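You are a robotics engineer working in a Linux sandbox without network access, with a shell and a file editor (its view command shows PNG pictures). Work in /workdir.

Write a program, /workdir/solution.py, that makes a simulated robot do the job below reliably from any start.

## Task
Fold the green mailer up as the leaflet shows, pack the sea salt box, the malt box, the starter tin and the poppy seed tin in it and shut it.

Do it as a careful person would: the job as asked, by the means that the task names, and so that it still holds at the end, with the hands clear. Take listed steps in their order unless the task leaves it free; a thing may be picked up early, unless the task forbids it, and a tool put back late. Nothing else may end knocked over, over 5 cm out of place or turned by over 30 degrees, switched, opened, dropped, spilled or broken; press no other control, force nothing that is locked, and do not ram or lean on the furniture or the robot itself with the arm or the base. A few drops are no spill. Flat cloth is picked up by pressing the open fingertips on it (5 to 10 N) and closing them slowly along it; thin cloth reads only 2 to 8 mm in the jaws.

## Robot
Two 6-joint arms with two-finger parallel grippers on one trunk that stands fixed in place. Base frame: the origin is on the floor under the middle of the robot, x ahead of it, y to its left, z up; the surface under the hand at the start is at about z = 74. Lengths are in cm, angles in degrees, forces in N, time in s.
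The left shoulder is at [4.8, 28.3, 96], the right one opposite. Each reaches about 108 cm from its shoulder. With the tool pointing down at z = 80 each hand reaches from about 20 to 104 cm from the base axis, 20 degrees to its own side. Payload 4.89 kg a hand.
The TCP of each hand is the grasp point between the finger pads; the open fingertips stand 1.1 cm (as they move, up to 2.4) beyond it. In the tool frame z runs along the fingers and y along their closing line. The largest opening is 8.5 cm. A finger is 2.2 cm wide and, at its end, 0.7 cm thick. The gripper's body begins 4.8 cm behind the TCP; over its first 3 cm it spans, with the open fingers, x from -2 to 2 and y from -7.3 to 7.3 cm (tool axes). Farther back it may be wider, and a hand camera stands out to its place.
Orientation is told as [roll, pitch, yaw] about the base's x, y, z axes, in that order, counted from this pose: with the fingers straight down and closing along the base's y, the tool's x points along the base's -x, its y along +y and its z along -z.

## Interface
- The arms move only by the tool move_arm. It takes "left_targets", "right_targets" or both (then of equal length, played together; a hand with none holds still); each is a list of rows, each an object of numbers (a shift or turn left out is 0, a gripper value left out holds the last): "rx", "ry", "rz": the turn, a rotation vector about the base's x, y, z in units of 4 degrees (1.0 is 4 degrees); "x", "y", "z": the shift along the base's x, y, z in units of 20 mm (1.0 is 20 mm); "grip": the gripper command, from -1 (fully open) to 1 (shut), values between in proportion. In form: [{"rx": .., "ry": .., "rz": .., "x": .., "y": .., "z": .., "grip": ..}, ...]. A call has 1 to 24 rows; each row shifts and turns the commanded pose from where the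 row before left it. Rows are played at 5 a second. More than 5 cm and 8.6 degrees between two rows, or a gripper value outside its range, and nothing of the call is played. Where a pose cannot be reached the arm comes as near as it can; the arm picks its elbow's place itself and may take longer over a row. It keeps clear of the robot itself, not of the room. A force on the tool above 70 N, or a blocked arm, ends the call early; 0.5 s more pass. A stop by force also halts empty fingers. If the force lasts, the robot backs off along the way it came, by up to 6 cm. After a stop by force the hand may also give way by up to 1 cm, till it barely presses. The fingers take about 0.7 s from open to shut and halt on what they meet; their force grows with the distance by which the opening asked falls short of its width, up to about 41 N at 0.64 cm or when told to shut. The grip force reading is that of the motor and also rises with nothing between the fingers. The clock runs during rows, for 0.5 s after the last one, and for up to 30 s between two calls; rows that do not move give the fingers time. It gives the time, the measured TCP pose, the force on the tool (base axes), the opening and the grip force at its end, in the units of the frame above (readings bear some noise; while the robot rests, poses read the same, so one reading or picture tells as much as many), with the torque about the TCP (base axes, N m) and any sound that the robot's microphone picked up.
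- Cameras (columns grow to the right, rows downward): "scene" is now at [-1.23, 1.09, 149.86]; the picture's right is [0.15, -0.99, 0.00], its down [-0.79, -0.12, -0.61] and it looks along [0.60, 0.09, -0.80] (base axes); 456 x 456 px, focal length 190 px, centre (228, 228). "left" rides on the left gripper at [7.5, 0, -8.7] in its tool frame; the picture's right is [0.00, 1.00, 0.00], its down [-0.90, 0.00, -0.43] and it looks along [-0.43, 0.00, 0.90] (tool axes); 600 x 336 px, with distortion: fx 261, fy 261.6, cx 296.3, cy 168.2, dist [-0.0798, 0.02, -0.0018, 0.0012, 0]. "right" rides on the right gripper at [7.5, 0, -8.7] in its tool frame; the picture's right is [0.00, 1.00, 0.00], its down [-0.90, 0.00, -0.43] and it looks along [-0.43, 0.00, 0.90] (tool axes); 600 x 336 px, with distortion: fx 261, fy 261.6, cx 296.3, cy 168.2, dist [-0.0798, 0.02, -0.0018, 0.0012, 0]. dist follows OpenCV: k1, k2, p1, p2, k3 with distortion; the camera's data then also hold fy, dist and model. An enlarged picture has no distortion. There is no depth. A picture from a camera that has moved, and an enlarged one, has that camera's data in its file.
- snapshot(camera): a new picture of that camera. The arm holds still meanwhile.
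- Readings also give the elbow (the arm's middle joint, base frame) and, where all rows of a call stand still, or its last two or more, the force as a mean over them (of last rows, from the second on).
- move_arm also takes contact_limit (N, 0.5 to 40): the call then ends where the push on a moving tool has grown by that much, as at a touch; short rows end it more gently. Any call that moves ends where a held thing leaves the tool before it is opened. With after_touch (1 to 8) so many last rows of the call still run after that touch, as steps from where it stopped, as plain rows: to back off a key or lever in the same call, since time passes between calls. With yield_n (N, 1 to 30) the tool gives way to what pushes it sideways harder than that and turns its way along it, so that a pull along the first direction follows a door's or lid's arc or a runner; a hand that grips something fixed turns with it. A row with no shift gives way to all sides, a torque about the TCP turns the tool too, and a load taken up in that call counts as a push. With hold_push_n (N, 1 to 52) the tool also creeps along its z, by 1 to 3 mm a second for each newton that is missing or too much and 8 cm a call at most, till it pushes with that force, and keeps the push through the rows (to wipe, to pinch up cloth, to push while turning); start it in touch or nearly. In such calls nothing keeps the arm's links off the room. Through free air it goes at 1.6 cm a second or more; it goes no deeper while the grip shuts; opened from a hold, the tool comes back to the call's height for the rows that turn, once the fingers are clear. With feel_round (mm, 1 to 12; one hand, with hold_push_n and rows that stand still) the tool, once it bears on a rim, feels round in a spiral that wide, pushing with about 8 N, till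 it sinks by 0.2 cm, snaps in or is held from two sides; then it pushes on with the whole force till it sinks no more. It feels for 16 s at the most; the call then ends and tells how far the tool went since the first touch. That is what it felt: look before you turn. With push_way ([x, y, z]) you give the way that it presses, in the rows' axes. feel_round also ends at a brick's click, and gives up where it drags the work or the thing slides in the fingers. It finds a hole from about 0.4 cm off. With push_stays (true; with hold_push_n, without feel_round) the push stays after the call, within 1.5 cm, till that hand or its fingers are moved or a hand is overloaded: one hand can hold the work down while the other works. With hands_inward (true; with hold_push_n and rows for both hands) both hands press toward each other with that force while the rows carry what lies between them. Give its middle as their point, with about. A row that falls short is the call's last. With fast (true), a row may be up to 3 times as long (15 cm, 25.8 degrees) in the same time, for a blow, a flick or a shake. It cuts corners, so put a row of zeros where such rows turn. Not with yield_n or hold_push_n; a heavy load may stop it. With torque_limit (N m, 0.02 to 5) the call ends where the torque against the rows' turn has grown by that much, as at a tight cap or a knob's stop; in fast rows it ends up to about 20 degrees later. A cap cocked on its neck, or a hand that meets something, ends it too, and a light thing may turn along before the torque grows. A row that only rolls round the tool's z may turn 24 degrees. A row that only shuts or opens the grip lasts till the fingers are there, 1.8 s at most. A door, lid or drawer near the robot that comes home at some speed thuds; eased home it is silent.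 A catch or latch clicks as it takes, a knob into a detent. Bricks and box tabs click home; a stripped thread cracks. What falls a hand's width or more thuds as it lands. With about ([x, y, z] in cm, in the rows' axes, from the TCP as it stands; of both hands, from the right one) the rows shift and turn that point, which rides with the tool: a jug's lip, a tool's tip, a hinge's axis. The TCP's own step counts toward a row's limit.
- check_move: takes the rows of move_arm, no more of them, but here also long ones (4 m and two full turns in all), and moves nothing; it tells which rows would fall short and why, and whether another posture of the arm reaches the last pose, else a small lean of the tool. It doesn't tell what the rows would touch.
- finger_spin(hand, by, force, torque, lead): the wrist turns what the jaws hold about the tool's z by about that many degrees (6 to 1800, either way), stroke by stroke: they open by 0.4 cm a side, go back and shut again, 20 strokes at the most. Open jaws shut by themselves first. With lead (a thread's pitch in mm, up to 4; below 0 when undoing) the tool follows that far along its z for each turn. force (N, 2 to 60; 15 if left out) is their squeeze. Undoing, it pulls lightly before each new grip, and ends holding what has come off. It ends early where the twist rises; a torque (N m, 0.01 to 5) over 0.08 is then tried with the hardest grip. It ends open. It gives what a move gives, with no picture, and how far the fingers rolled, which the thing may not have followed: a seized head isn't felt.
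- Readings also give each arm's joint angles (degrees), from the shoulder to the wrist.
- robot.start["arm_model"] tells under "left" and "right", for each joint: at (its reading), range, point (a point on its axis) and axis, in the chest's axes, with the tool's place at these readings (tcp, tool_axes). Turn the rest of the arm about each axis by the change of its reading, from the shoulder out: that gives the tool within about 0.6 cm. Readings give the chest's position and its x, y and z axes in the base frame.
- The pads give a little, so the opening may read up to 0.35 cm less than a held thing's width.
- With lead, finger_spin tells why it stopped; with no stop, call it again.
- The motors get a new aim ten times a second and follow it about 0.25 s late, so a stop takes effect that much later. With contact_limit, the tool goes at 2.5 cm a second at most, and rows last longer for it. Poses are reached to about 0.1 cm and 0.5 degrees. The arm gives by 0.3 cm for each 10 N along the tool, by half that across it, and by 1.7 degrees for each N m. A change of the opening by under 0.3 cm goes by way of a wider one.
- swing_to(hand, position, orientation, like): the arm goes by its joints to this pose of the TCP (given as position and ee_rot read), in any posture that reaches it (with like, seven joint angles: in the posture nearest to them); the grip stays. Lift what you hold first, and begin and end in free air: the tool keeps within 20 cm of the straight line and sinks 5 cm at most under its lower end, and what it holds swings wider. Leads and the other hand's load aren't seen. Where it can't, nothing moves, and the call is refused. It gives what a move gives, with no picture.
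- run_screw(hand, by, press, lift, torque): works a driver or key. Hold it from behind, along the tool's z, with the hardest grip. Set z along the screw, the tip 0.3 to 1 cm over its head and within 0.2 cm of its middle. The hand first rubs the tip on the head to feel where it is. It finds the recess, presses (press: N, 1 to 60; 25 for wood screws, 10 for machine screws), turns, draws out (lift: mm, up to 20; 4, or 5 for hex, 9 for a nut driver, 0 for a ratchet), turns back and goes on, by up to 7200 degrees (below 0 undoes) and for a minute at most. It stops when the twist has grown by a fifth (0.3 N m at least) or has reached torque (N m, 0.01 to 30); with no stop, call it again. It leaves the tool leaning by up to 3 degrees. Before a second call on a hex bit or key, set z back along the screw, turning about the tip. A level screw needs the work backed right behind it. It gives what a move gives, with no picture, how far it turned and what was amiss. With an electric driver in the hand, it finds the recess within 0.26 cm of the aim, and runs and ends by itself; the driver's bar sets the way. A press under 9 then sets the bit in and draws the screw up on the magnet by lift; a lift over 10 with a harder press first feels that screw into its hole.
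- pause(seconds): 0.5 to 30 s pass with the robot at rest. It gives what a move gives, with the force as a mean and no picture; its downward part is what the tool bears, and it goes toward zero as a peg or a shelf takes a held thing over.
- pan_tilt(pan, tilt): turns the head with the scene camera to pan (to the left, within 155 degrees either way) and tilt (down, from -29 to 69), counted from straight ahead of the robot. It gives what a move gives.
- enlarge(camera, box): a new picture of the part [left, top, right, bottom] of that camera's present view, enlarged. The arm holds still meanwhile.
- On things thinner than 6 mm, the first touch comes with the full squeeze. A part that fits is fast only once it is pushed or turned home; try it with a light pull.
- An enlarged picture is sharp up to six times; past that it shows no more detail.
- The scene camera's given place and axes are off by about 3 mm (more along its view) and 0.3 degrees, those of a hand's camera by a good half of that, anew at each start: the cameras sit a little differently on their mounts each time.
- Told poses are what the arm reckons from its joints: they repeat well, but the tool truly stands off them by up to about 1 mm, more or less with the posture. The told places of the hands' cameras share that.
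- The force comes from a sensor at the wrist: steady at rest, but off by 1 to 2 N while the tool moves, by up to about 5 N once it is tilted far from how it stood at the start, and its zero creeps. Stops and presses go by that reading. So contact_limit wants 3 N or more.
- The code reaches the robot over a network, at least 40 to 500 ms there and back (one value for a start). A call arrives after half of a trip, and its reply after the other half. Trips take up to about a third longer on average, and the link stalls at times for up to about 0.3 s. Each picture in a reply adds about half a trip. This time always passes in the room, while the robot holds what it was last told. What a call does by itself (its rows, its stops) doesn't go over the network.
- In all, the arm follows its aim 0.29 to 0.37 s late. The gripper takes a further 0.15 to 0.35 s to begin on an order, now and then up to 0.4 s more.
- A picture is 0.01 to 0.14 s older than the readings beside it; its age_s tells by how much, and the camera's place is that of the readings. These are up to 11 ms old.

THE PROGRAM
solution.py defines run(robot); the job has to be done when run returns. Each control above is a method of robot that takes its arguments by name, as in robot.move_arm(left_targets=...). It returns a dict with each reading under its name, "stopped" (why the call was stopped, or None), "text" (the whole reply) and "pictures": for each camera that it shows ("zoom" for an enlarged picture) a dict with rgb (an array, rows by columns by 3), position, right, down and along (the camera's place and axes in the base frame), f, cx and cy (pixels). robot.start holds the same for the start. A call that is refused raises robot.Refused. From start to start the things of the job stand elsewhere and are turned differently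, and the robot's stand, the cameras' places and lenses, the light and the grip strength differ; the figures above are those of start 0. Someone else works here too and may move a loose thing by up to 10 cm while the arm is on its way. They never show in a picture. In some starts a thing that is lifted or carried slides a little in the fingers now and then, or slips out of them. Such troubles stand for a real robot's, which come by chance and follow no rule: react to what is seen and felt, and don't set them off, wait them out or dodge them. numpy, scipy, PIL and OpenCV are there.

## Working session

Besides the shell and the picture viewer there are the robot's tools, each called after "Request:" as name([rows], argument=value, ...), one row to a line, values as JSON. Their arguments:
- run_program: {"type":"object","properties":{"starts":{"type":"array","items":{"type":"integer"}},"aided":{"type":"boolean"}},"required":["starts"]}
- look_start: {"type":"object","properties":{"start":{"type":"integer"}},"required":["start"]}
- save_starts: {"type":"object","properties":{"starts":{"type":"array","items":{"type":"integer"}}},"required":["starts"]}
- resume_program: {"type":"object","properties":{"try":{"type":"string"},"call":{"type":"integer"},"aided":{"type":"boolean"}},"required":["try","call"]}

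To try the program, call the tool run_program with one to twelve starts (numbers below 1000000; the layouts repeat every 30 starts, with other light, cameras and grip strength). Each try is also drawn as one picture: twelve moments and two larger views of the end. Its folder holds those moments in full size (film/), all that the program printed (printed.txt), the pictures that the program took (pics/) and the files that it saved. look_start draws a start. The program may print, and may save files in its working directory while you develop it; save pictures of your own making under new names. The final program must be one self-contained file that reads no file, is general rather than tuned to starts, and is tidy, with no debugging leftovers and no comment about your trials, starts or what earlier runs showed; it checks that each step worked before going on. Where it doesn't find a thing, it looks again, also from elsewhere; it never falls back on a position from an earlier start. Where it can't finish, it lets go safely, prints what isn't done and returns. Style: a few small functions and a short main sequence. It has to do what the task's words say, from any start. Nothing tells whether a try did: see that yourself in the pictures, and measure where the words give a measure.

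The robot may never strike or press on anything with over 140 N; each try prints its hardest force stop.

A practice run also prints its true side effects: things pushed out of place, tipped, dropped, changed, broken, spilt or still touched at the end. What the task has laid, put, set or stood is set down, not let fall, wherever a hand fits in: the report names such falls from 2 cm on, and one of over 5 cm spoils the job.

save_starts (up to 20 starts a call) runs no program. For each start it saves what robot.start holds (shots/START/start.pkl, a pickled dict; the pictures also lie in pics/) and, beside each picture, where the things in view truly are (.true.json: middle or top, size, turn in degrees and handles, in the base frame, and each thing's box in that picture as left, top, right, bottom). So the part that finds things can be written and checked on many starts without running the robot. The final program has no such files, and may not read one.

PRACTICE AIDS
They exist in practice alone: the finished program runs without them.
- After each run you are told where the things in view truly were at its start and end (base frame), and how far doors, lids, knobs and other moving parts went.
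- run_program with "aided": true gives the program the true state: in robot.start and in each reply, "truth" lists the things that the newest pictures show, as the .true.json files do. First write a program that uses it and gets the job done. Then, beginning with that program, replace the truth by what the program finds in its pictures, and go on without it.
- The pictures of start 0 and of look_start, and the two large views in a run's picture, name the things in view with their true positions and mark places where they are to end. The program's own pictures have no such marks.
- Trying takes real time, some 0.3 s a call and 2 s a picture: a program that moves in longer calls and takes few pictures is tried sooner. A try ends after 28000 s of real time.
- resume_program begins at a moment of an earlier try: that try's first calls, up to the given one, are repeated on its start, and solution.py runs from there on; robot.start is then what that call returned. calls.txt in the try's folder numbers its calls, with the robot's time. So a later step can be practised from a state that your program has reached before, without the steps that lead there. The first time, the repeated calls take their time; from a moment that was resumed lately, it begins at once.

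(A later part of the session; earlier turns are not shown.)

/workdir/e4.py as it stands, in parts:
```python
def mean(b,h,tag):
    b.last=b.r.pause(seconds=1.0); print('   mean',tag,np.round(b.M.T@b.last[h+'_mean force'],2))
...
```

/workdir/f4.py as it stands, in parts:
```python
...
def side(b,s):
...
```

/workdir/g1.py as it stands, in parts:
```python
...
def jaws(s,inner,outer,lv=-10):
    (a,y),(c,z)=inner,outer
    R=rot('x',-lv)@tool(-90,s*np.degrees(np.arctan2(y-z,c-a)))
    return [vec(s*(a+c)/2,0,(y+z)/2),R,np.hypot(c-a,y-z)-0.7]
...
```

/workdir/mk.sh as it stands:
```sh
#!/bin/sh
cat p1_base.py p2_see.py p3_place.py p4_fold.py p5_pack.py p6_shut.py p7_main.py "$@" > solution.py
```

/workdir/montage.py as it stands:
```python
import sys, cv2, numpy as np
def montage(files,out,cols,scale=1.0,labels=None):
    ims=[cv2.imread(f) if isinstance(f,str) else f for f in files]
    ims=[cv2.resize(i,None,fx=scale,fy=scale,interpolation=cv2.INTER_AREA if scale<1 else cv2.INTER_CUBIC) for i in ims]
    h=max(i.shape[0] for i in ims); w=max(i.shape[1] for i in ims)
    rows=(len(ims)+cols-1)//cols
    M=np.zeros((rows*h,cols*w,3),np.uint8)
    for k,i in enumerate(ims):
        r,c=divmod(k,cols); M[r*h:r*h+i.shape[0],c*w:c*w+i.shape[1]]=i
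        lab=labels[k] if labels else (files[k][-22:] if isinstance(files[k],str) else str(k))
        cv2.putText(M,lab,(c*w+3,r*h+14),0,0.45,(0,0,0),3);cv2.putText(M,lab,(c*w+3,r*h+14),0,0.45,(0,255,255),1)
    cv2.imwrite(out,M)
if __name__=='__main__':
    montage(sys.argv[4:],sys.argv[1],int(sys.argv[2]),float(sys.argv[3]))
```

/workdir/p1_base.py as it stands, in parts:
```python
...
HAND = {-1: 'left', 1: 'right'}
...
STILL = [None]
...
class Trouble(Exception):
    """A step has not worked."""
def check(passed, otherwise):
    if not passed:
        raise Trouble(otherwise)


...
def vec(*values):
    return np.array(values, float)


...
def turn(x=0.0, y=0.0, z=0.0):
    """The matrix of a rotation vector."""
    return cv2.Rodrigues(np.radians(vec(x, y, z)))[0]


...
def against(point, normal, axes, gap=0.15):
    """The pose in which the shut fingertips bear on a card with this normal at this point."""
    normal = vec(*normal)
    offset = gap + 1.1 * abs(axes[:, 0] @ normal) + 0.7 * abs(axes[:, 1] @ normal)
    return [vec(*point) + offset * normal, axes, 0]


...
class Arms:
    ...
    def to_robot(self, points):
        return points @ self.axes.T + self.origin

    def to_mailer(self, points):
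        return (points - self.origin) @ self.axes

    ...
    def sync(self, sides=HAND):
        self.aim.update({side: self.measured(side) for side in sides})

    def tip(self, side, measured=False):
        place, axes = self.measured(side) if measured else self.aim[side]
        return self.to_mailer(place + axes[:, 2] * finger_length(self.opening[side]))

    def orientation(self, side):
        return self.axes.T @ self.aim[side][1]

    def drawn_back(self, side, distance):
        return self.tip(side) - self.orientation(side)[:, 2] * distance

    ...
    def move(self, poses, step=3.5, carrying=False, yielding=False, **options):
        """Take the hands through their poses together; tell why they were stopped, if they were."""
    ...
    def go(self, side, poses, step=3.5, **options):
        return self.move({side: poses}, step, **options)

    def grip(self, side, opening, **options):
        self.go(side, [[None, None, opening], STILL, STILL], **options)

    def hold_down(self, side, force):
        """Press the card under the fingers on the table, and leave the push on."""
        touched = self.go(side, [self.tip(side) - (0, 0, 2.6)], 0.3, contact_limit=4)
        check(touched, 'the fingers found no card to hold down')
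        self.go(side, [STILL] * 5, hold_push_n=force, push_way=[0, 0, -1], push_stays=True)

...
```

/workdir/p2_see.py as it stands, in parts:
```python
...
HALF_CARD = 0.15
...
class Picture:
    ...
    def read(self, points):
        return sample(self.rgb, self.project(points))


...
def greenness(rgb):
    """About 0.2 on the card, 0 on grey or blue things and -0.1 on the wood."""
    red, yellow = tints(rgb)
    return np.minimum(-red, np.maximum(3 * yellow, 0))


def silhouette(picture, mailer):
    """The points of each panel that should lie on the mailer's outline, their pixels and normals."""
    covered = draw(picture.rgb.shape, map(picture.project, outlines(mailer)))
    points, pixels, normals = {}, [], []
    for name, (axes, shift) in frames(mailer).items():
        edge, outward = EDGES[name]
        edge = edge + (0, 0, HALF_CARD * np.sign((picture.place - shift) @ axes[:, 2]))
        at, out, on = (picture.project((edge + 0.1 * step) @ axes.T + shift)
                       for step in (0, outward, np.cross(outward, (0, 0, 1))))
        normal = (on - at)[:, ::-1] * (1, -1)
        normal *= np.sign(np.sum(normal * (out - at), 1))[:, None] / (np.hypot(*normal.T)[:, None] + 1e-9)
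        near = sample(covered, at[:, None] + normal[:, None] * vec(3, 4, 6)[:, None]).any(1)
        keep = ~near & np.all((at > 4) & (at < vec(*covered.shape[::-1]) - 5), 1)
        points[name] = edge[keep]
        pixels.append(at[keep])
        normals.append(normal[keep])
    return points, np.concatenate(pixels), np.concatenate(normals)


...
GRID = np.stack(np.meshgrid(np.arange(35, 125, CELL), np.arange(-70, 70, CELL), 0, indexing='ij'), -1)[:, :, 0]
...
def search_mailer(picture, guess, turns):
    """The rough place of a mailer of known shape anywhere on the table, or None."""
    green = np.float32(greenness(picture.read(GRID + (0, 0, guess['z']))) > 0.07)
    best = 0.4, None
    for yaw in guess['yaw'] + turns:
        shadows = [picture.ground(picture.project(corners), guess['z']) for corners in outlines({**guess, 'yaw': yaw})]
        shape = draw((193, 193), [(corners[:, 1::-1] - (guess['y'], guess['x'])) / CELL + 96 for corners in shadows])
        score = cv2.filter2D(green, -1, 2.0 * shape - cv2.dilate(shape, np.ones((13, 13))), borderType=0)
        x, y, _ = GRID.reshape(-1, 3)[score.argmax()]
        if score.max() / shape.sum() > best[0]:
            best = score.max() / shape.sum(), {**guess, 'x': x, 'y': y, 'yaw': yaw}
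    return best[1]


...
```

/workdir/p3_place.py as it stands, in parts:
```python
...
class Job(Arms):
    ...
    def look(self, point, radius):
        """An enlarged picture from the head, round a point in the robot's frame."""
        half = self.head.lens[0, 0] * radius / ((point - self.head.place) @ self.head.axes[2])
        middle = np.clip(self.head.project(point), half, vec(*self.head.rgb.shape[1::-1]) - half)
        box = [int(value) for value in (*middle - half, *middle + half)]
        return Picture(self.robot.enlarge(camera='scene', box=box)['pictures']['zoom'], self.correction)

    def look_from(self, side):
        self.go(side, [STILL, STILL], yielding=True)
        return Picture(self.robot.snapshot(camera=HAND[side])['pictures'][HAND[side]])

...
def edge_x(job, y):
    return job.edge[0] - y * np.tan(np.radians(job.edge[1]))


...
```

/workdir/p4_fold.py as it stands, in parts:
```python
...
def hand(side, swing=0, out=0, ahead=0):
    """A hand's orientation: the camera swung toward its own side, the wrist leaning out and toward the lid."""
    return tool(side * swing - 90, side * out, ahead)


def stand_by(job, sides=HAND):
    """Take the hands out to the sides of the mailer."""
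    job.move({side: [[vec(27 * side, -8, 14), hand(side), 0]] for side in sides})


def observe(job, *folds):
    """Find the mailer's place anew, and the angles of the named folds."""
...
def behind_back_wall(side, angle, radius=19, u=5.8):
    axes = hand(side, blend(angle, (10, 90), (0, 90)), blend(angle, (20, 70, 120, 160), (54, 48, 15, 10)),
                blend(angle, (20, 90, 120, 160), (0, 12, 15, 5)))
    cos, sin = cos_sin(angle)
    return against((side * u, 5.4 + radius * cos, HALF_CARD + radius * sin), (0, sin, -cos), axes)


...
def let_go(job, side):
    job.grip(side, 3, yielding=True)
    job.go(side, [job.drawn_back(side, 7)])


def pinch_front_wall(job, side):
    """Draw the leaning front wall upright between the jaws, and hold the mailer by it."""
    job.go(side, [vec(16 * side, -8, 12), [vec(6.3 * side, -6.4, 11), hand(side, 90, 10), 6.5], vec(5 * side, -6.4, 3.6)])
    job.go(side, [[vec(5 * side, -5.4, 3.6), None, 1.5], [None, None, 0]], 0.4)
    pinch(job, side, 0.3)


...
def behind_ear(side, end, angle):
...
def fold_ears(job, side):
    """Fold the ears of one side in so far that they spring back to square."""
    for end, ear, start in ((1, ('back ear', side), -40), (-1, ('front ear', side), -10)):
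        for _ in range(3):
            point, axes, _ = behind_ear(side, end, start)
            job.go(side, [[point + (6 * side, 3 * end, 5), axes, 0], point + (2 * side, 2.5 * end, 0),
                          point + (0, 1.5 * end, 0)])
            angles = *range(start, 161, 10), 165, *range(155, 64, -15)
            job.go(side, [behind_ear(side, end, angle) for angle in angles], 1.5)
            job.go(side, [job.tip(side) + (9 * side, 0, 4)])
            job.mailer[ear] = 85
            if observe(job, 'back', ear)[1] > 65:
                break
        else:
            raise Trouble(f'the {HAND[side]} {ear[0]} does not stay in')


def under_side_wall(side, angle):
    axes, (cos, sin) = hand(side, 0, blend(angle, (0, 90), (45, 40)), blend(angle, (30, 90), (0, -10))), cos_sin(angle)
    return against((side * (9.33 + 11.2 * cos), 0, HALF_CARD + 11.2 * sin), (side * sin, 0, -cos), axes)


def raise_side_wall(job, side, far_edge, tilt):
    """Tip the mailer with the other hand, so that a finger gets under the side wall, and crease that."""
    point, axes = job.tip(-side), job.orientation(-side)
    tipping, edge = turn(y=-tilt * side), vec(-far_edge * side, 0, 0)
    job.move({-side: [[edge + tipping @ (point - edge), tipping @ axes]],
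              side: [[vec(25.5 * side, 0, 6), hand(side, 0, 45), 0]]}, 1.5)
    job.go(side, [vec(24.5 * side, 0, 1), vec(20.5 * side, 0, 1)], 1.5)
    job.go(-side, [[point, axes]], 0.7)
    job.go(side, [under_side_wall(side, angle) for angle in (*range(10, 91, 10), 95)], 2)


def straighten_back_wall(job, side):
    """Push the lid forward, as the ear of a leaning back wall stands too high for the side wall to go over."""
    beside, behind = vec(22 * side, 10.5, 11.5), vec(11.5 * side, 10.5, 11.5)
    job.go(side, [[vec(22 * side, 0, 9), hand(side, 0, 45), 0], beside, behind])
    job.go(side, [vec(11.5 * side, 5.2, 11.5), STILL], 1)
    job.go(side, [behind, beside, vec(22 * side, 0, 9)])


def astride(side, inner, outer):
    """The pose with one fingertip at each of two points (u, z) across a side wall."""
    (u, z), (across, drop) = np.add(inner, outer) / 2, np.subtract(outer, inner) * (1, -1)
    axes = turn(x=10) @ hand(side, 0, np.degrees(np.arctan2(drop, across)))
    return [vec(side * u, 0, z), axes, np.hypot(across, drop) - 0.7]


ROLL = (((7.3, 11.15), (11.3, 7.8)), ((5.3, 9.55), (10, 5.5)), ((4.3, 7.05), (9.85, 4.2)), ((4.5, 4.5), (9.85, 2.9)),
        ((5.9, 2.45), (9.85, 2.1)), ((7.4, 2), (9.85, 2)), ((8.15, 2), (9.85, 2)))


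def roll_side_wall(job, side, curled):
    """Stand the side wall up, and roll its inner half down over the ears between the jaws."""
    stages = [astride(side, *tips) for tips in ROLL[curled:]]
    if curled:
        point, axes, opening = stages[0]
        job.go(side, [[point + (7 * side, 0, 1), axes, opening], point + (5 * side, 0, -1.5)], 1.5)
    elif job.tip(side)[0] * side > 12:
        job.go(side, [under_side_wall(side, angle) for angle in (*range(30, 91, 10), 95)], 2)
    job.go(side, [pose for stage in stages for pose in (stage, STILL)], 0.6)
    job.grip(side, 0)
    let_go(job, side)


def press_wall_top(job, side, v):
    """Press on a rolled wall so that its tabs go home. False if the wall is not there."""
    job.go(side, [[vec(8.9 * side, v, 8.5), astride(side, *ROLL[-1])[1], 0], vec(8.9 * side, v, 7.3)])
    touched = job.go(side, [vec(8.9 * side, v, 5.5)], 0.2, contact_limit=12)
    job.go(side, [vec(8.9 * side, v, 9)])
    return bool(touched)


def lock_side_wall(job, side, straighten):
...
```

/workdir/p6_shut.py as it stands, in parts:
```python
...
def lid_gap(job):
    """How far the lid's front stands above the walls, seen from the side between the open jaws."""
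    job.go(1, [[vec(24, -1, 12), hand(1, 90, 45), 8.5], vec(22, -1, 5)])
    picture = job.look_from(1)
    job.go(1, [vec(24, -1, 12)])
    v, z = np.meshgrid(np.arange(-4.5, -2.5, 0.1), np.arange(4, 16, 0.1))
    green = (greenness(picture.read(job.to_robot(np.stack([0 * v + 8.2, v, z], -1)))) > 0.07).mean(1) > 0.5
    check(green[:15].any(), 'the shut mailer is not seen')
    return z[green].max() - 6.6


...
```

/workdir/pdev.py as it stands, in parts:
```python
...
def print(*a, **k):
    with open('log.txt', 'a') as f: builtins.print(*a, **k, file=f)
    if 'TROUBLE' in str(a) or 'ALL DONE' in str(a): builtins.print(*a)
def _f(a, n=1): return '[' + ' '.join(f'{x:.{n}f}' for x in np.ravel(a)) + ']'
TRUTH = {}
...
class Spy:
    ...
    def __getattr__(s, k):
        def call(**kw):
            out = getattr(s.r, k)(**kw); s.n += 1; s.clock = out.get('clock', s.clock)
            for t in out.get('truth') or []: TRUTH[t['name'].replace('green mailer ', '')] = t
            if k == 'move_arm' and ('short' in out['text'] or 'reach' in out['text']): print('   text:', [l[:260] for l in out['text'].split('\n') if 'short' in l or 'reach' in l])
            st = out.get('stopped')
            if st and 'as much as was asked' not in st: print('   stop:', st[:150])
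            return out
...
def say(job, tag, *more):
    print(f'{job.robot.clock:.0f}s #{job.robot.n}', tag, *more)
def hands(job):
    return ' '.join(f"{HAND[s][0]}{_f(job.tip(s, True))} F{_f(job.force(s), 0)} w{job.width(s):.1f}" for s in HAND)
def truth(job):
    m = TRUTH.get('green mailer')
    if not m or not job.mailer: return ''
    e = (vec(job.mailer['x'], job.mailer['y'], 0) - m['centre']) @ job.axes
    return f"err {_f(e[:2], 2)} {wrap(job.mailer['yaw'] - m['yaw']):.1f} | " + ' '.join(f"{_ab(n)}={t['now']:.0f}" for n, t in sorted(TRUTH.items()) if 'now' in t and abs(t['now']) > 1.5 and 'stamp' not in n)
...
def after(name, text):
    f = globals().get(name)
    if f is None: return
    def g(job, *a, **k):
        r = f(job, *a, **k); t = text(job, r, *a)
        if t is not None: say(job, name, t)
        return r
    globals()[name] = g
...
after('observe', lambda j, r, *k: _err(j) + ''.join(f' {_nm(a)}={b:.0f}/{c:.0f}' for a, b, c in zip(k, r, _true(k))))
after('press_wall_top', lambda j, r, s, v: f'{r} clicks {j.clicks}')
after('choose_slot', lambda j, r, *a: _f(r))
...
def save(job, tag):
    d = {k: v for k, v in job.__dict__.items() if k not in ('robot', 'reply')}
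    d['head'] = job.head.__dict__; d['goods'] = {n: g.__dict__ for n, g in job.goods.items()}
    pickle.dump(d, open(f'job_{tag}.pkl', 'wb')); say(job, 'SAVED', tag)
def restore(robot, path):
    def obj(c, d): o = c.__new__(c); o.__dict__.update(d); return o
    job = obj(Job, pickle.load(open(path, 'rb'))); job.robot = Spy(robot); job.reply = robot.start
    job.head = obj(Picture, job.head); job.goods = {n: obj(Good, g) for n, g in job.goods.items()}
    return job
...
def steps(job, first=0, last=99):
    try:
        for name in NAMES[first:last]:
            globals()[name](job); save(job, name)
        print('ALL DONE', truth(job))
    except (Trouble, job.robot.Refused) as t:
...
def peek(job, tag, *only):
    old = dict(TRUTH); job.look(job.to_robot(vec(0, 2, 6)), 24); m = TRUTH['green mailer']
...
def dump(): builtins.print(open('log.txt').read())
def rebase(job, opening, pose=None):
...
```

View /workdir/m1.png

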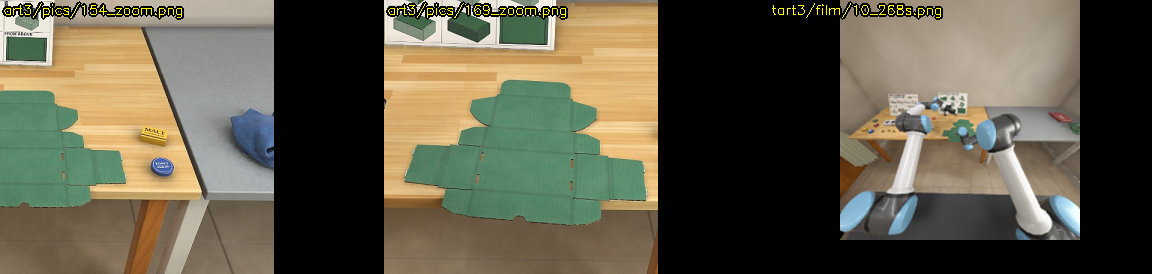

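```bash
cd /workdir
python3 - <<'EOF'
s=open('p4_fold.py').read()
s=s.replace("""            angles = *range(start, 161, 10), 165, *range(155, 64, -15)
            job.go(side, [behind_ear(side, end, angle) for angle in angles], 1.5)
""","""            job.go(side, [behind_ear(side, end, angle) for angle in (*range(start, 161, 10), 169)], 1.5)
            job.go(side, [STILL, *(behind_ear(side, end, angle) for angle in range(155, 64, -15))], 1.5)
""")
a=s.index("def raise_side_wall"); 
s=s[:a]+'''def straighten_back_wall(job, side):
    """Push the lid forward, as the ear of a leaning back wall stands too high for the side wall to go over."""
    beside, behind = vec(22 * side, 10.5, 11.5), vec(11.5 * side, 10.5, 11.5)
    job.go(side, [[vec(22 * side, 0, 9), hand(side, 0, 45), 0], beside, behind])
    job.go(side, [vec(11.5 * side, 5.2, 11.5), STILL], 1)
    job.go(side, [behind, beside, vec(22 * side, 0, 9)])
    job.mailer['back'] = 90


def raise_side_wall(job, side):
    """Tip the mailer with the other hand, so that a finger gets under the side wall, and stand that up."""
    point, axes = job.tip(-side), job.orientation(-side)
    tipping, edge = turn(y=-7 * side), vec((-9.5 if job.mailer.get(('outer', -side)) else -22) * side, 0, 0)
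    job.move({-side: [[edge + tipping @ (point - edge), tipping @ axes]],
              side: [[vec(25.5 * side, 0, 6), hand(side, 0, 45), 0]]}, 1.5)
    job.go(side, [vec(24.5 * side, 0, 1), vec(20.5 * side, 0, 1)], 1.5)
    job.go(-side, [[point, axes]], 0.7)
    job.mailer['outer', side] = 90
    for start in (10, 30, 30, 30):
        job.go(side, [under_side_wall(side, angle) for angle in (*range(start, 91, 10), 95)], 1)
        back, outer = observe(job, 'back', ('outer', side))
        check(outer > 75, f'the {HAND[side]} wall did not come up')
        if back > 85:
            return
        straighten_back_wall(job, side)


def astride(side, inner, outer):
    """The pose with one fingertip at each of two points (u, z) across a side wall."""
    (u, z), (across, drop) = np.add(inner, outer) / 2, np.subtract(outer, inner) * (1, -1)
    axes = turn(x=10) @ hand(side, 0, np.degrees(np.arctan2(drop, across)))
    return [vec(side * u, 0, z), axes, np.hypot(across, drop) - 0.7]


ROLL = (((7.3, 11.15), (11.3, 7.8)), ((5.3, 9.55), (10, 5.5)), ((4.3, 7.05), (9.85, 4.2)), ((4.5, 4.5), (9.85, 2.9)),
        ((5.9, 2.45), (9.85, 2.1)), ((7.4, 2), (9.85, 2)), ((8.15, 2), (9.85, 2)))
ROLL_AGAIN = (((10, 12), (16, 7)), ((9, 10), (14.5, 4)), ((6, 9.5), (11, 5)), *ROLL[1:])


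def roll_side_wall(job, side, stages):
    """Roll the inner wall down over the ears between the jaws. False if it springs open again."""
    job.go(side, [pose for tips in stages for pose in (astride(side, *tips), STILL)], 0.6)
    job.grip(side, 0)
    let_go(job, side)
    job.go(side, [job.tip(side) + (0, 0, 2), [vec(22 * side, 0, 11), hand(side, 0, 45), 0]])
    u, v = np.meshgrid(np.arange(11.5, 13, 0.2), np.arange(-4, 1, 0.5))
    return shows_card(job.look(job.origin, 20), job.to_robot(np.stack([side * u, v, u - 9], -1))).mean() < 0.5


def press_wall_top(job, side, v):
    job.go(side, [[vec(8.9 * side, v, 10), hand(side, ahead=-10), 0], vec(8.9 * side, v, 7.3)])
    job.go(side, [vec(8.9 * side, v, 5.5)], 0.2, contact_limit=12)
    job.go(side, [vec(8.9 * side, v, 9)])


def lock_side_wall(job, side):
    """Raise a side wall, roll it in and press on it till both tabs have clicked."""
    straighten_back_wall(job, side)
    raise_side_wall(job, side)
    job.clicks = 0
    rolled = roll_side_wall(job, side, ROLL)
    for v in (-0.5, 0.5, -2, 2, 0):
        if rolled:
            press_wall_top(job, side, v)
            if job.clicks >= 2:
                job.mailer.update({('top', side): 81, ('inner', side): 98})
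                return
        straighten_back_wall(job, side)
        rolled = rolled or roll_side_wall(job, side, ROLL_AGAIN)
    raise Trouble(f'the tabs of the {HAND[side]} wall did not lock')


def hand_over(job, side):
    """Pass the front wall to the hand of this side."""
    pinch_front_wall(job, side)
    let_go(job, -side)
    job.go(-side, [vec(-20 * side, -6, 12)])
    observe(job)


def fold_side_walls(job):
    fold_ears(job, -1)
    hand_over(job, -1)
    fold_ears(job, 1)
    lock_side_wall(job, 1)
    hand_over(job, 1)
    lock_side_wall(job, -1)
    let_go(job, 1)
    stand_by(job)
    check(min(observe(job, 'back', 'front', ('outer', -1), ('outer', 1))) > 75, 'the walls do not stand')
'''
open('p4_fold.py','w').write(s)
s=open('p2_see.py').read()
s=s.replace('''def silhouette(picture''','''def shows_card(picture, points):
    return greenness(picture.read(points)) > 0.07


def silhouette(picture''')
s=s.replace("np.float32(greenness(picture.read(GRID + (0, 0, guess['z']))) > 0.07)","np.float32(shows_card(picture, GRID + (0, 0, guess['z'])))")
open('p2_see.py','w').write(s)
s=open('p6_shut.py').read()
s=s.replace("(greenness(picture.read(job.to_robot(np.stack([0 * v + 8.2, v, z], -1)))) > 0.07).mean(1) > 0.5","shows_card(picture, job.to_robot(np.stack([0 * v + 8.2, v, z], -1))).mean(1) > 0.5")
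open('p6_shut.py','w').write(s)
s=open('pdev.py').read()
s=s.replace("after('press_wall_top', lambda j, r, s, v: f'{r} clicks {j.clicks}')","""after('press_wall_top', lambda j, r, s, v: f'clicks {j.clicks}')
after('roll_side_wall', lambda j, r, *a: f'{r} ' + truth(j))
after('hand_over', lambda j, r, s: save(j, f'hand{s}'))""")
s=s.replace("            if st and 'as much as was asked' not in st: print('   stop:', st[:150])","            if st and 'as much as was asked' not in st: print('   stop:', st.replace('; the commanded pose is now the measured one', '')[:150])")
open('pdev.py','w').write(s)
EOF
cat > main.py <<'EOF'
def run(robot):
    job=restore(robot,'/workdir/runs/066_start6/job_fold_front_wall.pkl'); job.sync()
    steps(job,3,4); dump()
EOF
./mk.sh pdev.py main.py
```

```text
(no output)
```

Request:
resume_program(try="066_start6", call=104, aided=true)

```text
start 6: the program ran to its end; ended at 479 s after 96 calls; force stops 0; side effects: none; picture: runs/069_start6/film.png
truly, at the start (base frame, cm): green mailer middle [76.6, -12.7, 74.1], turned -56.0 degrees; sea salt box middle [72.1, 14.5, 74.9], turned 76.0 degrees; green mailer inside top [76.9, -12.5, 74.3], turned -56.0 degrees; malt box middle [100.1, -34.4, 74.9], turned 43.0 degrees; starter tin middle [85.0, 14.9, 74.9], turned 38.0 degrees; poppy seed tin middle [76.3, -41.1, 74.9], turned 7.0 degrees; green mailer left inner wall middle [66.0, 3.2, 74.1], turned to 0.0 degrees (shut 90.0, open 0.0); green mailer left wall top middle [67.8, 0.4, 74.1], turned to 0.0 degrees (shut 90.0, open 0.0); green mailer left outer wall middle [69.7, -2.4, 74.1], turned to -0.0 degrees (shut 90.0, open 0.0); green mailer left front ear middle [63.3, -7.8, 74.1], turned to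 -0.0 degrees (shut 90.0, open 0.0); green mailer left back ear middle [77.2, 1.4, 74.1], turned to 0.0 degrees (shut 90.0, open 0.0); blue handle middle [70.9, 36.0, 77.0], turned 0.0 degrees; green mailer left lid wing middle [84.7, 5.3, 74.1], turned to 0.0 degrees (shut 90.0, open 0.0); red handle middle [80.9, 35.0, 77.0], turned 0.0 degrees; green mailer front wall middle [69.6, -17.4, 74.1], turned to 0.0 degrees (shut 90.0, open 0.0); yellow handle middle [69.9, 44.5, 77.0], turned 0.0 degrees
truly, at the end (base frame, cm): green mailer middle [71.9, -8.4, 74.1], turned -89.0 degrees; sea salt box middle [71.9, 23.5, 74.9], turned 0.0 degrees; green mailer inside top [72.3, -8.4, 74.3], turned -89.0 degrees; malt box middle [100.1, -34.4, 74.9], turned 43.0 degrees; starter tin middle [85.0, 14.9, 74.9], turned 38.0 degrees; poppy seed tin middle [76.3, -41.1, 74.9], turned 7.0 degrees; green mailer right lid wing middle [77.4, -18.7, 85.5], turned to 1.1 degrees (shut 90.0, open 0.0); green mailer left lid wing middle [76.9, 2.1, 85.5], turned to 1.1 degrees (shut 90.0, open 0.0); green mailer left wall top middle [71.7, 0.6, 80.3], turned to 80.7 degrees (shut 90.0, open 0.0); green mailer right wall top middle [72.1, -17.4, 80.3], turned to 81.4 degrees (shut 90.0, open 0.0); green mailer left front ear middle [68.6, 0.5, 77.1], turned to 89.5 degrees (shut 90.0, open 0.0); green mailer right front ear middle [69.0, -17.5, 77.1], turned to 89.5 degrees (shut 90.0, open 0.0); blue handle middle [70.9, 36.0, 77.0], turned 0.0 degrees; green mailer left outer wall middle [71.7, 0.9, 77.2], turned to 89.6 degrees (shut 90.0, open 0.0); green mailer right outer wall middle [72.1, -17.8, 77.2], turned to 89.6 degrees (shut 90.0, open 0.0); green mailer left inner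 wall middle [71.7, 0.2, 77.4], turned to 98.6 degrees (shut 90.0, open 0.0)
truly, parts that move: green mailer left inner wall turns from 90 (shut) to 0 (open) degrees: 0 at the start, 0 to 109.8 on the way, 98.6 at the end; green mailer left wall top turns from 90 (shut) to 0 (open) degrees: 0 at the start, -0.6 to 98.9 on the way, 80.7 at the end; green mailer left outer wall turns from 90 (shut) to 0 (open) degrees: -0 at the start, -0 to 90.3 on the way, 89.6 at the end; green mailer left front ear turns from 90 (shut) to 0 (open) degrees: -0 at the start, -0 to 167.4 on the way, 89.5 at the end; green mailer left back ear turns from 90 (shut) to 0 (open) degrees: 0 at the start, -73.1 to 158.5 on the way, 89.5 at the end; green mailer left lid wing turns from 90 (shut) to 0 (open) degrees: 0 at the start, 0 to 7.4 on the way, 1.1 at the end; green mailer front wall turns from 90 (shut) to 0 (open) degrees: 0 at the start, -2.7 to 90.1 on the way, 88.5 at the end; green mailer right front ear turns from 90 (shut) to 0 (open) degrees: -0 at the start, -0 to 167.4 on the way, 89.5 at the end
ALL DONE err [0.00 0.10] 0.4 | BW=90 FW=88 LBE=90 LFE=90 LIW=99 LOW=90 LWT=81 RBE=90 RFE=90 RIW=98 ROW=90 RWT=81
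241s #5 observe [71.7 -8.4 -88.5] e[-0.0 0.0]-1 back=80/80 LBE=96/83
254s #10 observe [71.7 -8.3 -88.4] e[-0.1 -0.0]-0 back=81/80 LFE=80/87
270s #17 observe [71.7 -8.3 -88.4] e[-0.1 0.0]-0
270s #17 SAVED hand-1
284s #22 observe [71.7 -8.3 -88.4] e[-0.1 0.1]-0 back=79/79 RBE=83/83
296s #27 observe [71.7 -8.3 -88.3] e[-0.1 0.1]-0 back=81/81 RFE=76/88
318s #35 observe [71.8 -8.3 -88.5] e[-0.1 0.1]-0 back=89/91 RO=95/90
   stop: stopped in row 24 (right hand): the held thing left the tool
335s #42 roll_side_wall False err [-0.07 -0.02] -0.5 | BW=88 FW=89 LBE=83 LFE=87 RBE=89 RFE=89 RIW=100 ROW=89 RWT=54
370s #53 roll_side_wall True err [-0.07 -0.02] -0.5 | BW=87 FW=89 LBE=83 LFE=87 RBE=90 RFE=90 RIW=102 ROW=90 RWT=78
376s #56 press_wall_top clicks 2
391s #63 observe [71.9 -8.3 -88.4] e[0.0 0.1]-0
391s #63 SAVED hand1
412s #71 observe [71.9 -8.4 -88.4] e[0.0 0.0]1 back=91/91 LO=88/89
   stop: stopped in row 24 (left hand): the held thing left the tool
429s #78 roll_side_wall False err [0.04 0.02] 0.6 | BW=90 FW=89 LBE=89 LFE=88 LIW=40 LOW=51 LWT=55 RBE=90 RFE=90 RIW=98 ROW=90 RWT=81
463s #89 roll_side_wall True err [0.04 0.02] 0.6 | BW=90 FW=89 LBE=90 LFE=90 LIW=102 LOW=90 LWT=77 RBE=90 RFE=90 RIW=98 ROW=90 RWT=81
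470s #92 press_wall_top clicks 2
478s #96 observe [72.0 -8.4 -88.6] e[0.0 0.1]0 back=91/90 front=90/88 LO=88/90 RO=89/90
478s #96 SAVED fold_side_walls
ALL DONE err [0.00 0.10] 0.4 | BW=90 FW=88 LBE=90 LFE=90 LIW=99 LOW=90 LWT=81 RBE=90 RFE=90 RIW=98 ROW=90 RWT=81
```

```bash
cd /workdir && cat runs/069*/log.txt | cut -c1-200; cat > main.py <<'EOF'
def run(robot):
    job=restore(robot,'/workdir/runs/066_start3/job_place_blank.pkl'); job.sync()
    side=-1; K='BW','FW','LID','TF'
    def pk(t):
        peek(job,t,*K); print('    flap',_f(job.to_mailer(vec(*TRUTH['tuck flap']['centre']))))
    spot, pressing = vec(-3 * side, -11.2, 0), hand(-side, out=10)
    x, y, _ = job.to_robot(spot)
    depth = 0.21 * (edge_x(job, y) - x) - 2 * HALF_CARD
    job.move({-side: [[spot + (0, 0, 6), pressing, 0], spot + (0, 0, 1)],
              side: [[vec(14 * side, 23.7, 8), behind_back_wall(side, 0)[1], 0], vec(11 * side, 23.7, 2.4)]}); pk('near')
    job.go(-side, [against(spot - (0, 0, depth), (0, 0, 1), pressing, gap=0)], 0.3); pk('seesaw')
    job.go(side, [vec(5.8 * side, 23.7, 2.4)], 2); pk('under'); job.look_from(side)
    job.go(-side, [spot + (0, 0, 1), spot + (0, 0, 5), [vec(-side, -0.5, 6), hand(-side, ahead=-38), 8],
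                   vec(-side, -0.5, 2.6)], 2); pk('off')
    job.hold_down(-side, 14); pk('held')
    job.go(side, [behind_back_wall(side, angle) for angle in range(15, 31, 5)], 2); pk(30)
    dump()
EOF
./mk.sh pdev.py main.py
```

```text
241s #5 observe [71.7 -8.4 -88.5] e[-0.0 0.0]-1 back=80/80 LBE=96/83
254s #10 observe [71.7 -8.3 -88.4] e[-0.1 -0.0]-0 back=81/80 LFE=80/87
270s #17 observe [71.7 -8.3 -88.4] e[-0.1 0.0]-0
270s #17 SAVED hand-1
284s #22 observe [71.7 -8.3 -88.4] e[-0.1 0.1]-0 back=79/79 RBE=83/83
296s #27 observe [71.7 -8.3 -88.3] e[-0.1 0.1]-0 back=81/81 RFE=76/88
318s #35 observe [71.8 -8.3 -88.5] e[-0.1 0.1]-0 back=89/91 RO=95/90
   stop: stopped in row 24 (right hand): the held thing left the tool
335s #42 roll_side_wall False err [-0.07 -0.02] -0.5 | BW=88 FW=89 LBE=83 LFE=87 RBE=89 RFE=89 RIW=100 ROW=89 RWT=54
370s #53 roll_side_wall True err [-0.07 -0.02] -0.5 | BW=87 FW=89 LBE=83 LFE=87 RBE=90 RFE=90 RIW=102 ROW=90 RWT=78
376s #56 press_wall_top clicks 2
391s #63 observe [71.9 -8.3 -88.4] e[0.0 0.1]-0
391s #63 SAVED hand1
412s #71 observe [71.9 -8.4 -88.4] e[0.0 0.0]1 back=91/91 LO=88/89
   stop: stopped in row 24 (left hand): the held thing left the tool
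429s #78 roll_side_wall False err [0.04 0.02] 0.6 | BW=90 FW=89 LBE=89 LFE=88 LIW=40 LOW=51 LWT=55 RBE=90 RFE=90 RIW=98 ROW=90 RWT=81
463s #89 roll_side_wall True err [0.04 0.02] 0.6 | BW=90 FW=89 LBE=90 LFE=90 LIW=102 LOW=90 LWT=77 RBE=90 RFE=90 RIW=98 ROW=90 RWT=81
470s #92 press_wall_top clicks 2
478s #96 observe [72.0 -8.4 -88.6] e[0.0 0.1]0 back=91/90 front=90/88 LO=88/90 RO=89/90
478s #96 SAVED fold_side_walls
ALL DONE err [0.00 0.10] 0.4 | BW=90 FW=88 LBE=90 LFE=90 LIW=99 LOW=90 LWT=81 RBE=90 RFE=90 RIW=98 ROW=90 RWT=81
```

Request:
resume_program(try="066_start3", call=124, aided=true)

```text
start 3: the program ran to its end; ended at 266 s after 15 calls; force stops 0; side effects: kit box is still touched; kit box flap is still touched; picture: runs/070_start3/film.png
truly, at the start (base frame, cm): green mailer middle [84.8, 6.6, 74.1], turned 107.0 degrees; sea salt box middle [81.3, 36.2, 74.9], turned -132.0 degrees; green mailer inside top [84.4, 6.4, 74.3], turned 107.0 degrees; malt box middle [81.0, -30.3, 74.9], turned -109.0 degrees; starter tin middle [99.5, 38.4, 74.9], turned 44.0 degrees; poppy seed tin middle [80.5, -20.4, 74.9], turned -87.0 degrees; green mailer tuck flap middle [61.2, -0.6, 74.1], turned to -0.0 degrees (shut 90.0, open 0.0); green mailer right lid wing middle [65.7, 11.7, 74.1], turned to 0.0 degrees (shut 90.0, open 0.0); green mailer right inner wall middle [79.3, 24.8, 74.1], turned to 0.0 degrees (shut 90.0, open 0.0); green mailer right back ear middle [73.6, 15.0, 74.1], turned to 0.0 degrees (shut 90.0, open 0.0); green mailer left lid wing middle [71.8, -8.3, 74.1], turned to 0.0 degrees (shut 90.0, open 0.0); green mailer right wall top middle [80.2, 21.7, 74.1], turned to 0.0 degrees (shut 90.0, open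 0.0); blue handle middle [75.9, 51.0, 77.0], turned 0.0 degrees; green mailer lid middle [68.8, 1.7, 74.1], turned to -0.0 degrees (shut 90.0, open 0.0); green mailer right outer wall middle [81.2, 18.4, 74.1], turned to -0.0 degrees (shut 90.0, open 0.0); green mailer left back ear middle [80.2, -6.7, 74.1], turned to 0.0 degrees (shut 90.0, open 0.0)
truly, at the end (base frame, cm): green mailer middle [71.5, 0.0, 74.1], turned -94.0 degrees; green mailer inside top [71.9, -0.1, 74.3], turned -94.0 degrees; malt box middle [81.0, -30.3, 74.9], turned -109.0 degrees; starter tin middle [99.5, 38.4, 74.9], turned 44.0 degrees; green mailer front wall middle [63.0, 0.5, 74.2], turned to 0.5 degrees (shut 90.0, open 0.0); green mailer left lid wing middle [87.3, 9.4, 79.7], turned to 0.0 degrees (shut 90.0, open 0.0); green mailer back wall middle [79.6, -0.6, 75.4], turned to 24.3 degrees (shut 90.0, open 0.0); green mailer tuck flap middle [93.0, -1.4, 84.4], turned to 0.7 degrees (shut 90.0, open 0.0); green mailer right outer wall middle [70.7, -12.4, 74.2], turned to 0.0 degrees (shut 90.0, open 0.0); green mailer lid middle [86.6, -1.0, 79.7], turned to 11.3 degrees (shut 90.0, open 0.0); green mailer right front ear middle [62.4, -10.8, 74.2], turned to 0.1 degrees (shut 90.0, open 0.0); green mailer left outer wall middle [72.3, 12.3, 74.2], turned to 0.0 degrees (shut 90.0, open 0.0); green mailer right back ear middle [78.8, -11.9, 75.4], turned to 0.0 degrees (shut 90.0, open 0.0); green mailer left front ear middle [63.9, 11.8, 74.2], turned to 0.0 degrees (shut 90.0, open 0.0); green mailer left back ear middle [80.2, 10.8, 75.4], turned to 0.0 degrees (shut 90.0, open 0.0); green mailer right wall top middle [70.4, -15.8, 74.2], turned to 0.1 degrees (shut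 90.0, open 0.0)
truly, parts that move: green mailer tuck flap turns from 90 (shut) to 0 (open) degrees: -0 at the start, -0 to 0.7 on the way, 0.7 at the end; green mailer right lid wing turns from 90 (shut) to 0 (open) degrees: 0 at the start, 0 to 0 on the way, 0 at the end; green mailer right inner wall turns from 90 (shut) to 0 (open) degrees: 0 at the start, 0 to 0 on the way, 0 at the end; green mailer right back ear turns from 90 (shut) to 0 (open) degrees: 0 at the start, 0 to 0 on the way, 0 at the end; green mailer left lid wing turns from 90 (shut) to 0 (open) degrees: 0 at the start, 0 to 0 on the way, 0 at the end; green mailer right wall top turns from 90 (shut) to 0 (open) degrees: 0 at the start, 0 to 0.1 on the way, 0.1 at the end; green mailer lid turns from 90 (shut) to 0 (open) degrees: -0 at the start, -0.1 to 11.3 on the way, 11.3 at the end; green mailer right outer wall turns from 90 (shut) to 0 (open) degrees: -0 at the start, -0.2 to -0 on the way, 0 at the end
249s #2 near [-0.1 0.1 0.2] -0 bw0.0 FW=0.1 LID=-0.0 TF=0.1 l[-11.0 23.6 2.4] F[-1 0 2] w0.0 r[3.0 -11.3 1.0] F[-0 -0 -0] w0.0 
    flap [-0.1 24.8 0.2]
251s #4 seesaw [-0.1 0.0 1.3] -0 bw13.7 FW=-2.8 LID=-0.0 TF=0.1 l[-11.0 23.6 2.4] F[-1 0 2] w0.0 r[3.0 -11.2 -0.4] F[-1 0 1] w0.0 
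    flap [-0.1 24.3 5.2]
253s #6 under [-0.0 -0.1 1.4] -0 bw14.6 BW=-0.2 FW=-2.7 LID=-0.0 TF=0.1 l[-5.8 23.7 2.3] F[-1 -0 1] w0.0 r[3.0 -11.2 -0.4] F[-1 -1 1] w0.0 
    flap [0.0 24.2 5.7]
258s #10 off [0.3 -0.3 1.1] -2 bw12.1 BW=0.1 FW=-1.2 LID=0.3 TF=0.1 l[-5.8 23.7 2.3] F[-1 0 1] w0.0 r[1.0 -0.5 2.6] F[-2 -2 1] w8.0 
    flap [1.3 24.1 4.6]
264s #13 held [0.4 -0.3 0.1] -3 bw12.3 BW=9.0 FW=0.5 LID=6.2 TF=0.1 l[-5.8 23.6 2.4] F[-1 -0 0] w0.0 r[1.0 -0.5 0.8] F[-1 -2 13] w8.2 
    flap [1.7 23.8 4.6]
266s #15 30 [0.4 -0.2 0.1] -4 bw29.9 BW=24.3 FW=0.5 LID=11.3 TF=0.7 l[-5.8 22.3 8.8] F[-4 1 0] w0.0 r[1.1 -0.5 0.8] F[-1 -1 15] w8.2 
    flap [1.8 21.3 10.4]
```

```bash
cd /workdir
cat kin.py | head -70; cat t6.py; cat > main.py <<'EOF'
def run(robot):
    job=restore(robot,'/workdir/runs/069_start6/job_hand-1.pkl'); rebase(job,(0,0),(71.8,-8.3,-88.5))
    job.mailer.update({(e,s):85 for e in ('back ear','front ear') for s in HAND})
    K='BW','RBE','ROW','RWT','RIW'; side=1
    job.go(side, [pose for tips in ROLL for pose in (astride(side, *tips), STILL)], 0.6); say(job,'rolled',hands(job))
    job.grip(1,0); peek(job,'shut',*K); job.look_from(1); job.look(job.to_robot(vec(7,0,3)),10); print(truth(job))
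    job.grip(1,0); peek(job,'shut',*K)
    job.grip(1,3,yielding=True); peek(job,'3',*K); job.look_from(1); print(truth(job))
    job.go(1, [job.drawn_back(1, 7)]); peek(job,'up',*K)
    dump()
EOF
./mk.sh pdev.py main.py
```

```text
import pickle,numpy as np
from yl import *
S=pickle.load(open('/workdir/shots/13/start.pkl','rb'))
class Arm:
    def __init__(s,h,S=S):
        m=S['arm_model'][h]; I=[0,1,3,4,5,6]
        s.at=np.array(m['at'])[I]; s.rng=np.array(m['range'])[I]; s.pt=np.array(m['point'])[I]+(0,0,96); s.ax=np.array(m['axis'])[I]
        s.p=np.array(m['tcp'])+(0,0,96); s.R=np.array(m['tool_axes']).T; s.q=s.at.copy()
    def fk(s,q):
        R=np.eye(3); t=np.zeros(3); P=[]; A=[]
        for p,a,d in zip(s.pt,s.ax,q-s.at):
            P.append(R@p+t); A.append(R@a); r=rot(a,d); t=R@(p-r@p)+t; R=R@r
        return R@s.p+t,R@s.R,np.array(P),np.array(A)
    def ik(s,p,R):
        q=s.q.copy()
        for i in range(60):
            x,Q,P,A=s.fk(q); e=np.r_[p-x,np.radians(rvec(R@Q.T))*30]
            if np.linalg.norm(e)<0.01: break
            J=np.c_[np.cross(A,x-P),A*30].T
            d=np.degrees(J.T@np.linalg.solve(J@J.T+0.5*np.eye(6),e)); q=np.clip(q+d*min(1,10/abs(d).max()),*s.rng.T)
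        s.q=q; s.P=P
        return np.linalg.norm(e)
class Mock:
    """dry run: kinematics only"""
    class Refused(Exception): pass
    def __init__(s):
        s.arm={h:Arm(h) for h in HANDS}; s.cmd={h:(a.p.copy(),a.R.copy()) for h,a in s.arm.items()}; s.w={h:8.5 for h in HANDS}; s.log={h:[] for h in HANDS}; s.start=s.reply(); s.hook=None
    def reply(s):
        r={'stopped':None,'text':'','clock':0}
        for h,(p,R) in s.cmd.items(): r.update({h+'_position':p,h+'_ee_rot':Rot.from_matrix(R@R0.T).as_euler('xyz',degrees=True),h+'_width':s.w[h],h+'_wrist_force':[0,0,0]})
        return r
    def move_arm(s,**kw):
        n=len(kw.get('left_targets') or kw.get('right_targets'))
        for i in range(n):
            for h in HANDS:
                if h+'_targets' not in kw: continue
                r=kw[h+'_targets'][i]; p,R=s.cmd[h]; d=2*vec(*[r.get(k,0) for k in 'xyz']); w=4*vec(*[r.get('r'+k,0) for k in 'xyz'])
                assert np.linalg.norm(d)<=5 and np.linalg.norm(w)<=8.6,(d,w)
                if 'contact_limit' in kw: d=d*0.5
                s.cmd[h]=(p+d,rmat(w)@R)
                if 'grip' in r: s.w[h]=(1-r['grip'])*4.25
                e=s.arm[h].ik(*s.cmd[h]); s.log[h].append((e,*s.arm[h].q))
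            if s.hook: s.hook()
        r=s.reply()
        if 'contact_limit' in kw: r['stopped']='as much as was asked'
        return r
    def pause(s,**kw): return s.reply()
    def report(s,tag):
        o=[]
        for h in HANDS:
            L=np.array(s.log[h]); s.log[h]=[]
            if not len(L): continue
            q=L[:,1:]; rng=s.arm[h].rng; w=[]
            if L[:,0].max()>0.1: w.append(f'ERR {L[:,0].max():.1f}')
            if q[:,2].min()<30: w.append(f'elbow {q[:,2].min():.0f}')
            if abs(q[:,4]).min()<25 or abs(q[:,4]).max()>155: w.append(f'j5 {q[:,4].min():.0f}..{q[:,4].max():.0f}')
            for j in (0,1,3,5):
                if (q[:,j]-rng[j,0]).min()<10 or (rng[j,1]-q[:,j]).min()<10: w.append(f'j{j} {q[:,j].min():.0f}..{q[:,j].max():.0f}')
            if w: o.append(h+': '+' '.join(w))
        if o: print(tag,o)
def dry(x,y=0,yaw=-90):
    m=Mock(); b=Bot(m); b.o=vec(x,y,74); b.M=rot('z',yaw)
    b.look=lambda tag,*a,**k:m.report(f'x={x} y={y} {tag}'); b.st=lambda tag,*a:m.report(f'x={x} y={y} {tag}')
    return m,b
# dry run for reach
import kin
exec(''.join(open(f).read() for f in ('p1_base.py','p2_see.py','p3_place.py','p4_fold.py','p5_pack.py','p6_shut.py')))
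def check(a,b): pass
def observe(job,*f):
    job.take_frame(job.mailer); return [90]*len(f)
import sys
for x in (60,65):
  for y in (-10,-5,0,1,6):
    m=kin.Mock(); job=Job.__new__(Job); Arms.__init__(job,m); job.edge=vec(x,0); job.mailer={'x':x+7,'y':y,'z':74,'yaw':-90}; job.take_frame(job.mailer); job.goods={}
    side=1 if y<=0 else -1; job.park()
    def step(n,f,*a):
        try: f(job,*a)
        except Trouble as e: pass
        m.report(f'{x} {y} {n}')
    step('raise',raise_back_wall,side); stand_by(job); step('crease',crease_back_wall,side,158); stand_by(job)
    step('front',fold_front_wall)
    r0=roll_side_wall
    def roll(job,s):
        try: r0(job,s)
        except Trouble: pass
    roll_side_wall=roll; step('sides',fold_side_walls); roll_side_wall=r0
    for s in HAND:
        for u in (-3.3,3.3):
            step(f'carry{s}{u}',carry_in,s,(0,8,-5),vec(u,0.4,0.3))
        for u,v in ((2,0.5),(0,3)): job.go(s,[[vec(s*u,v,11),leaning(-90,8),8.5]])
        step(f'look{s}',stand_by)
    step('wings',fold_wings); step('shut',shut_lid)
```

Request:
resume_program(try="069_start6", call=139, aided=true)

```text
start 6: the program crashed; ended at 329 s after 4 calls; force stops 0; side effects: kit box front is still touched; kit box right side is still touched; kit box right inner is still touched; picture: runs/071_start6/film.png
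truly, at the start (base frame, cm): green mailer middle [76.6, -12.7, 74.1], turned -56.0 degrees; sea salt box middle [72.1, 14.5, 74.9], turned 76.0 degrees; green mailer inside top [76.9, -12.5, 74.3], turned -56.0 degrees; malt box middle [100.1, -34.4, 74.9], turned 43.0 degrees; starter tin middle [85.0, 14.9, 74.9], turned 38.0 degrees; poppy seed tin middle [76.3, -41.1, 74.9], turned 7.0 degrees; green mailer left inner wall middle [66.0, 3.2, 74.1], turned to 0.0 degrees (shut 90.0, open 0.0); green mailer left wall top middle [67.8, 0.4, 74.1], turned to 0.0 degrees (shut 90.0, open 0.0); green mailer left outer wall middle [69.7, -2.4, 74.1], turned to -0.0 degrees (shut 90.0, open 0.0); green mailer left front ear middle [63.3, -7.8, 74.1], turned to -0.0 degrees (shut 90.0, open 0.0); green mailer left back ear middle [77.2, 1.4, 74.1], turned to 0.0 degrees (shut 90.0, open 0.0); blue handle middle [70.9, 36.0, 77.0], turned 0.0 degrees; green mailer left lid wing middle [84.7, 5.3, 74.1], turned to 0.0 degrees (shut 90.0, open 0.0); red handle middle [80.9, 35.0, 77.0], turned 0.0 degrees; green mailer front wall middle [69.6, -17.4, 74.1], turned to 0.0 degrees (shut 90.0, open 0.0); yellow handle middle [69.9, 44.5, 77.0], turned 0.0 degrees
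truly, at the end (base frame, cm): green mailer middle [71.8, -8.4, 74.2], turned -88.0 degrees; sea salt box middle [71.9, 23.5, 74.9], turned 0.0 degrees; green mailer inside top [72.2, -8.4, 74.3], turned -88.0 degrees; malt box middle [100.1, -34.4, 74.9], turned 43.0 degrees; starter tin middle [85.0, 14.9, 74.9], turned 38.0 degrees; poppy seed tin middle [76.3, -41.1, 74.9], turned 7.0 degrees; green mailer right inner wall middle [72.0, -17.1, 77.5], turned to 108.5 degrees (shut 90.0, open 0.0); green mailer right outer wall middle [72.1, -17.7, 77.2], turned to 89.9 degrees (shut 90.0, open 0.0); green mailer right wall top middle [72.0, -17.4, 80.4], turned to 71.6 degrees (shut 90.0, open 0.0); green mailer right front ear middle [69.0, -17.5, 77.1], turned to 89.5 degrees (shut 90.0, open 0.0); green mailer left front ear middle [68.4, 0.6, 77.1], turned to 87.3 degrees (shut 90.0, open 0.0); green mailer front wall middle [66.3, -8.6, 77.2], turned to 89.1 degrees (shut 90.0, open 0.0); green mailer right lid wing middle [77.9, -18.7, 85.5], turned to 1.2 degrees (shut 90.0, open 0.0); green mailer left back ear middle [74.7, 1.0, 77.2], turned to 82.8 degrees (shut 90.0, open 0.0); green mailer left outer wall middle [71.4, 4.0, 74.2], turned to 0.6 degrees (shut 90.0, open 0.0); green mailer back wall middle [77.3, -8.2, 77.2], turned to 87.3 degrees (shut 90.0, open 0.0)
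truly, parts that move: green mailer left inner wall turns from 90 (shut) to 0 (open) degrees: 0 at the start, 0 to 0.5 on the way, 0.5 at the end; green mailer left wall top turns from 90 (shut) to 0 (open) degrees: 0 at the start, -0.5 to 0 on the way, -0.3 at the end; green mailer left outer wall turns from 90 (shut) to 0 (open) degrees: -0 at the start, -0 to 6.5 on the way, 0.6 at the end; green mailer left front ear turns from 90 (shut) to 0 (open) degrees: -0 at the start, -0 to 167.4 on the way, 87.3 at the end; green mailer left back ear turns from 90 (shut) to 0 (open) degrees: 0 at the start, -35.1 to 158.5 on the way, 82.8 at the end; green mailer left lid wing turns from 90 (shut) to 0 (open) degrees: 0 at the start, 0 to 0 on the way, 0 at the end; green mailer front wall turns from 90 (shut) to 0 (open) degrees: 0 at the start, 0 to 90.1 on the way, 89.1 at the end; green mailer right front ear turns from 90 (shut) to 0 (open) degrees: 0 at the start, 0 to 167.4 on the way, 89.5 at the end
Traceback (most recent call last):
  File "solution.py", line 1470, in run
    job.grip(1,0); peek(job,'shut',*K); job.look_from(1); job.look(job.to_robot(vec(7,0,3)),10); print(truth(job))
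                   ~~~~^^^^^^^^^^^^^^^
  File "solution.py", line 1459, in peek
    _, v, z = (vec(*TRUTH['lid']['centre']) - m['centre']) @ turn(z=m['yaw'])
                    ~~~~~^^^^^^^
KeyError: 'lid'
```

```bash
cd /workdir && sed -i "s/_, v, z = (vec(\*TRUTH\['lid'\]\['centre'\]) - m\['centre'\])/_, v, z = (vec(*TRUTH.get('lid', m)['centre']) - m['centre'])/" pdev.py; ls runs/069_start6/pics/*.png | tr '\n' ' '; python3 - <<'EOF'
import glob
from PIL import Image
f=sorted(glob.glob('runs/069_start6/pics/*zoom.png'))
print(len(f),[x[-12:-9] for x in f])
sel=[f[-6],f[-5],f[-3-0],f[-2]]
EOF
```

```text
runs/069_start6/pics/134_zoom.png runs/069_start6/pics/140_zoom.png runs/069_start6/pics/146_zoom.png runs/069_start6/pics/154_zoom.png runs/069_start6/pics/160_zoom.png runs/069_start6/pics/165_zoom.png runs/069_start6/pics/175_zoom.png runs/069_start6/pics/183_zoom.png runs/069_start6/pics/195_zoom.png runs/069_start6/pics/206_zoom.png runs/069_start6/pics/215_zoom.png runs/069_start6/pics/223_zoom.png runs/069_start6/pics/235_zoom.png runs/069_start6/pics/243_zoom.png 14 ['134', '140', '146', '154', '160', '165', '175', '183', '195', '206', '215', '223', '235', '243']
```

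```bash
cd /workdir && python3 montage.py m1.png 3 0.8 runs/069_start6/pics/183_zoom.png runs/069_start6/pics/195_zoom.png runs/069_start6/pics/223_zoom.png
```

```text
(no output)
```

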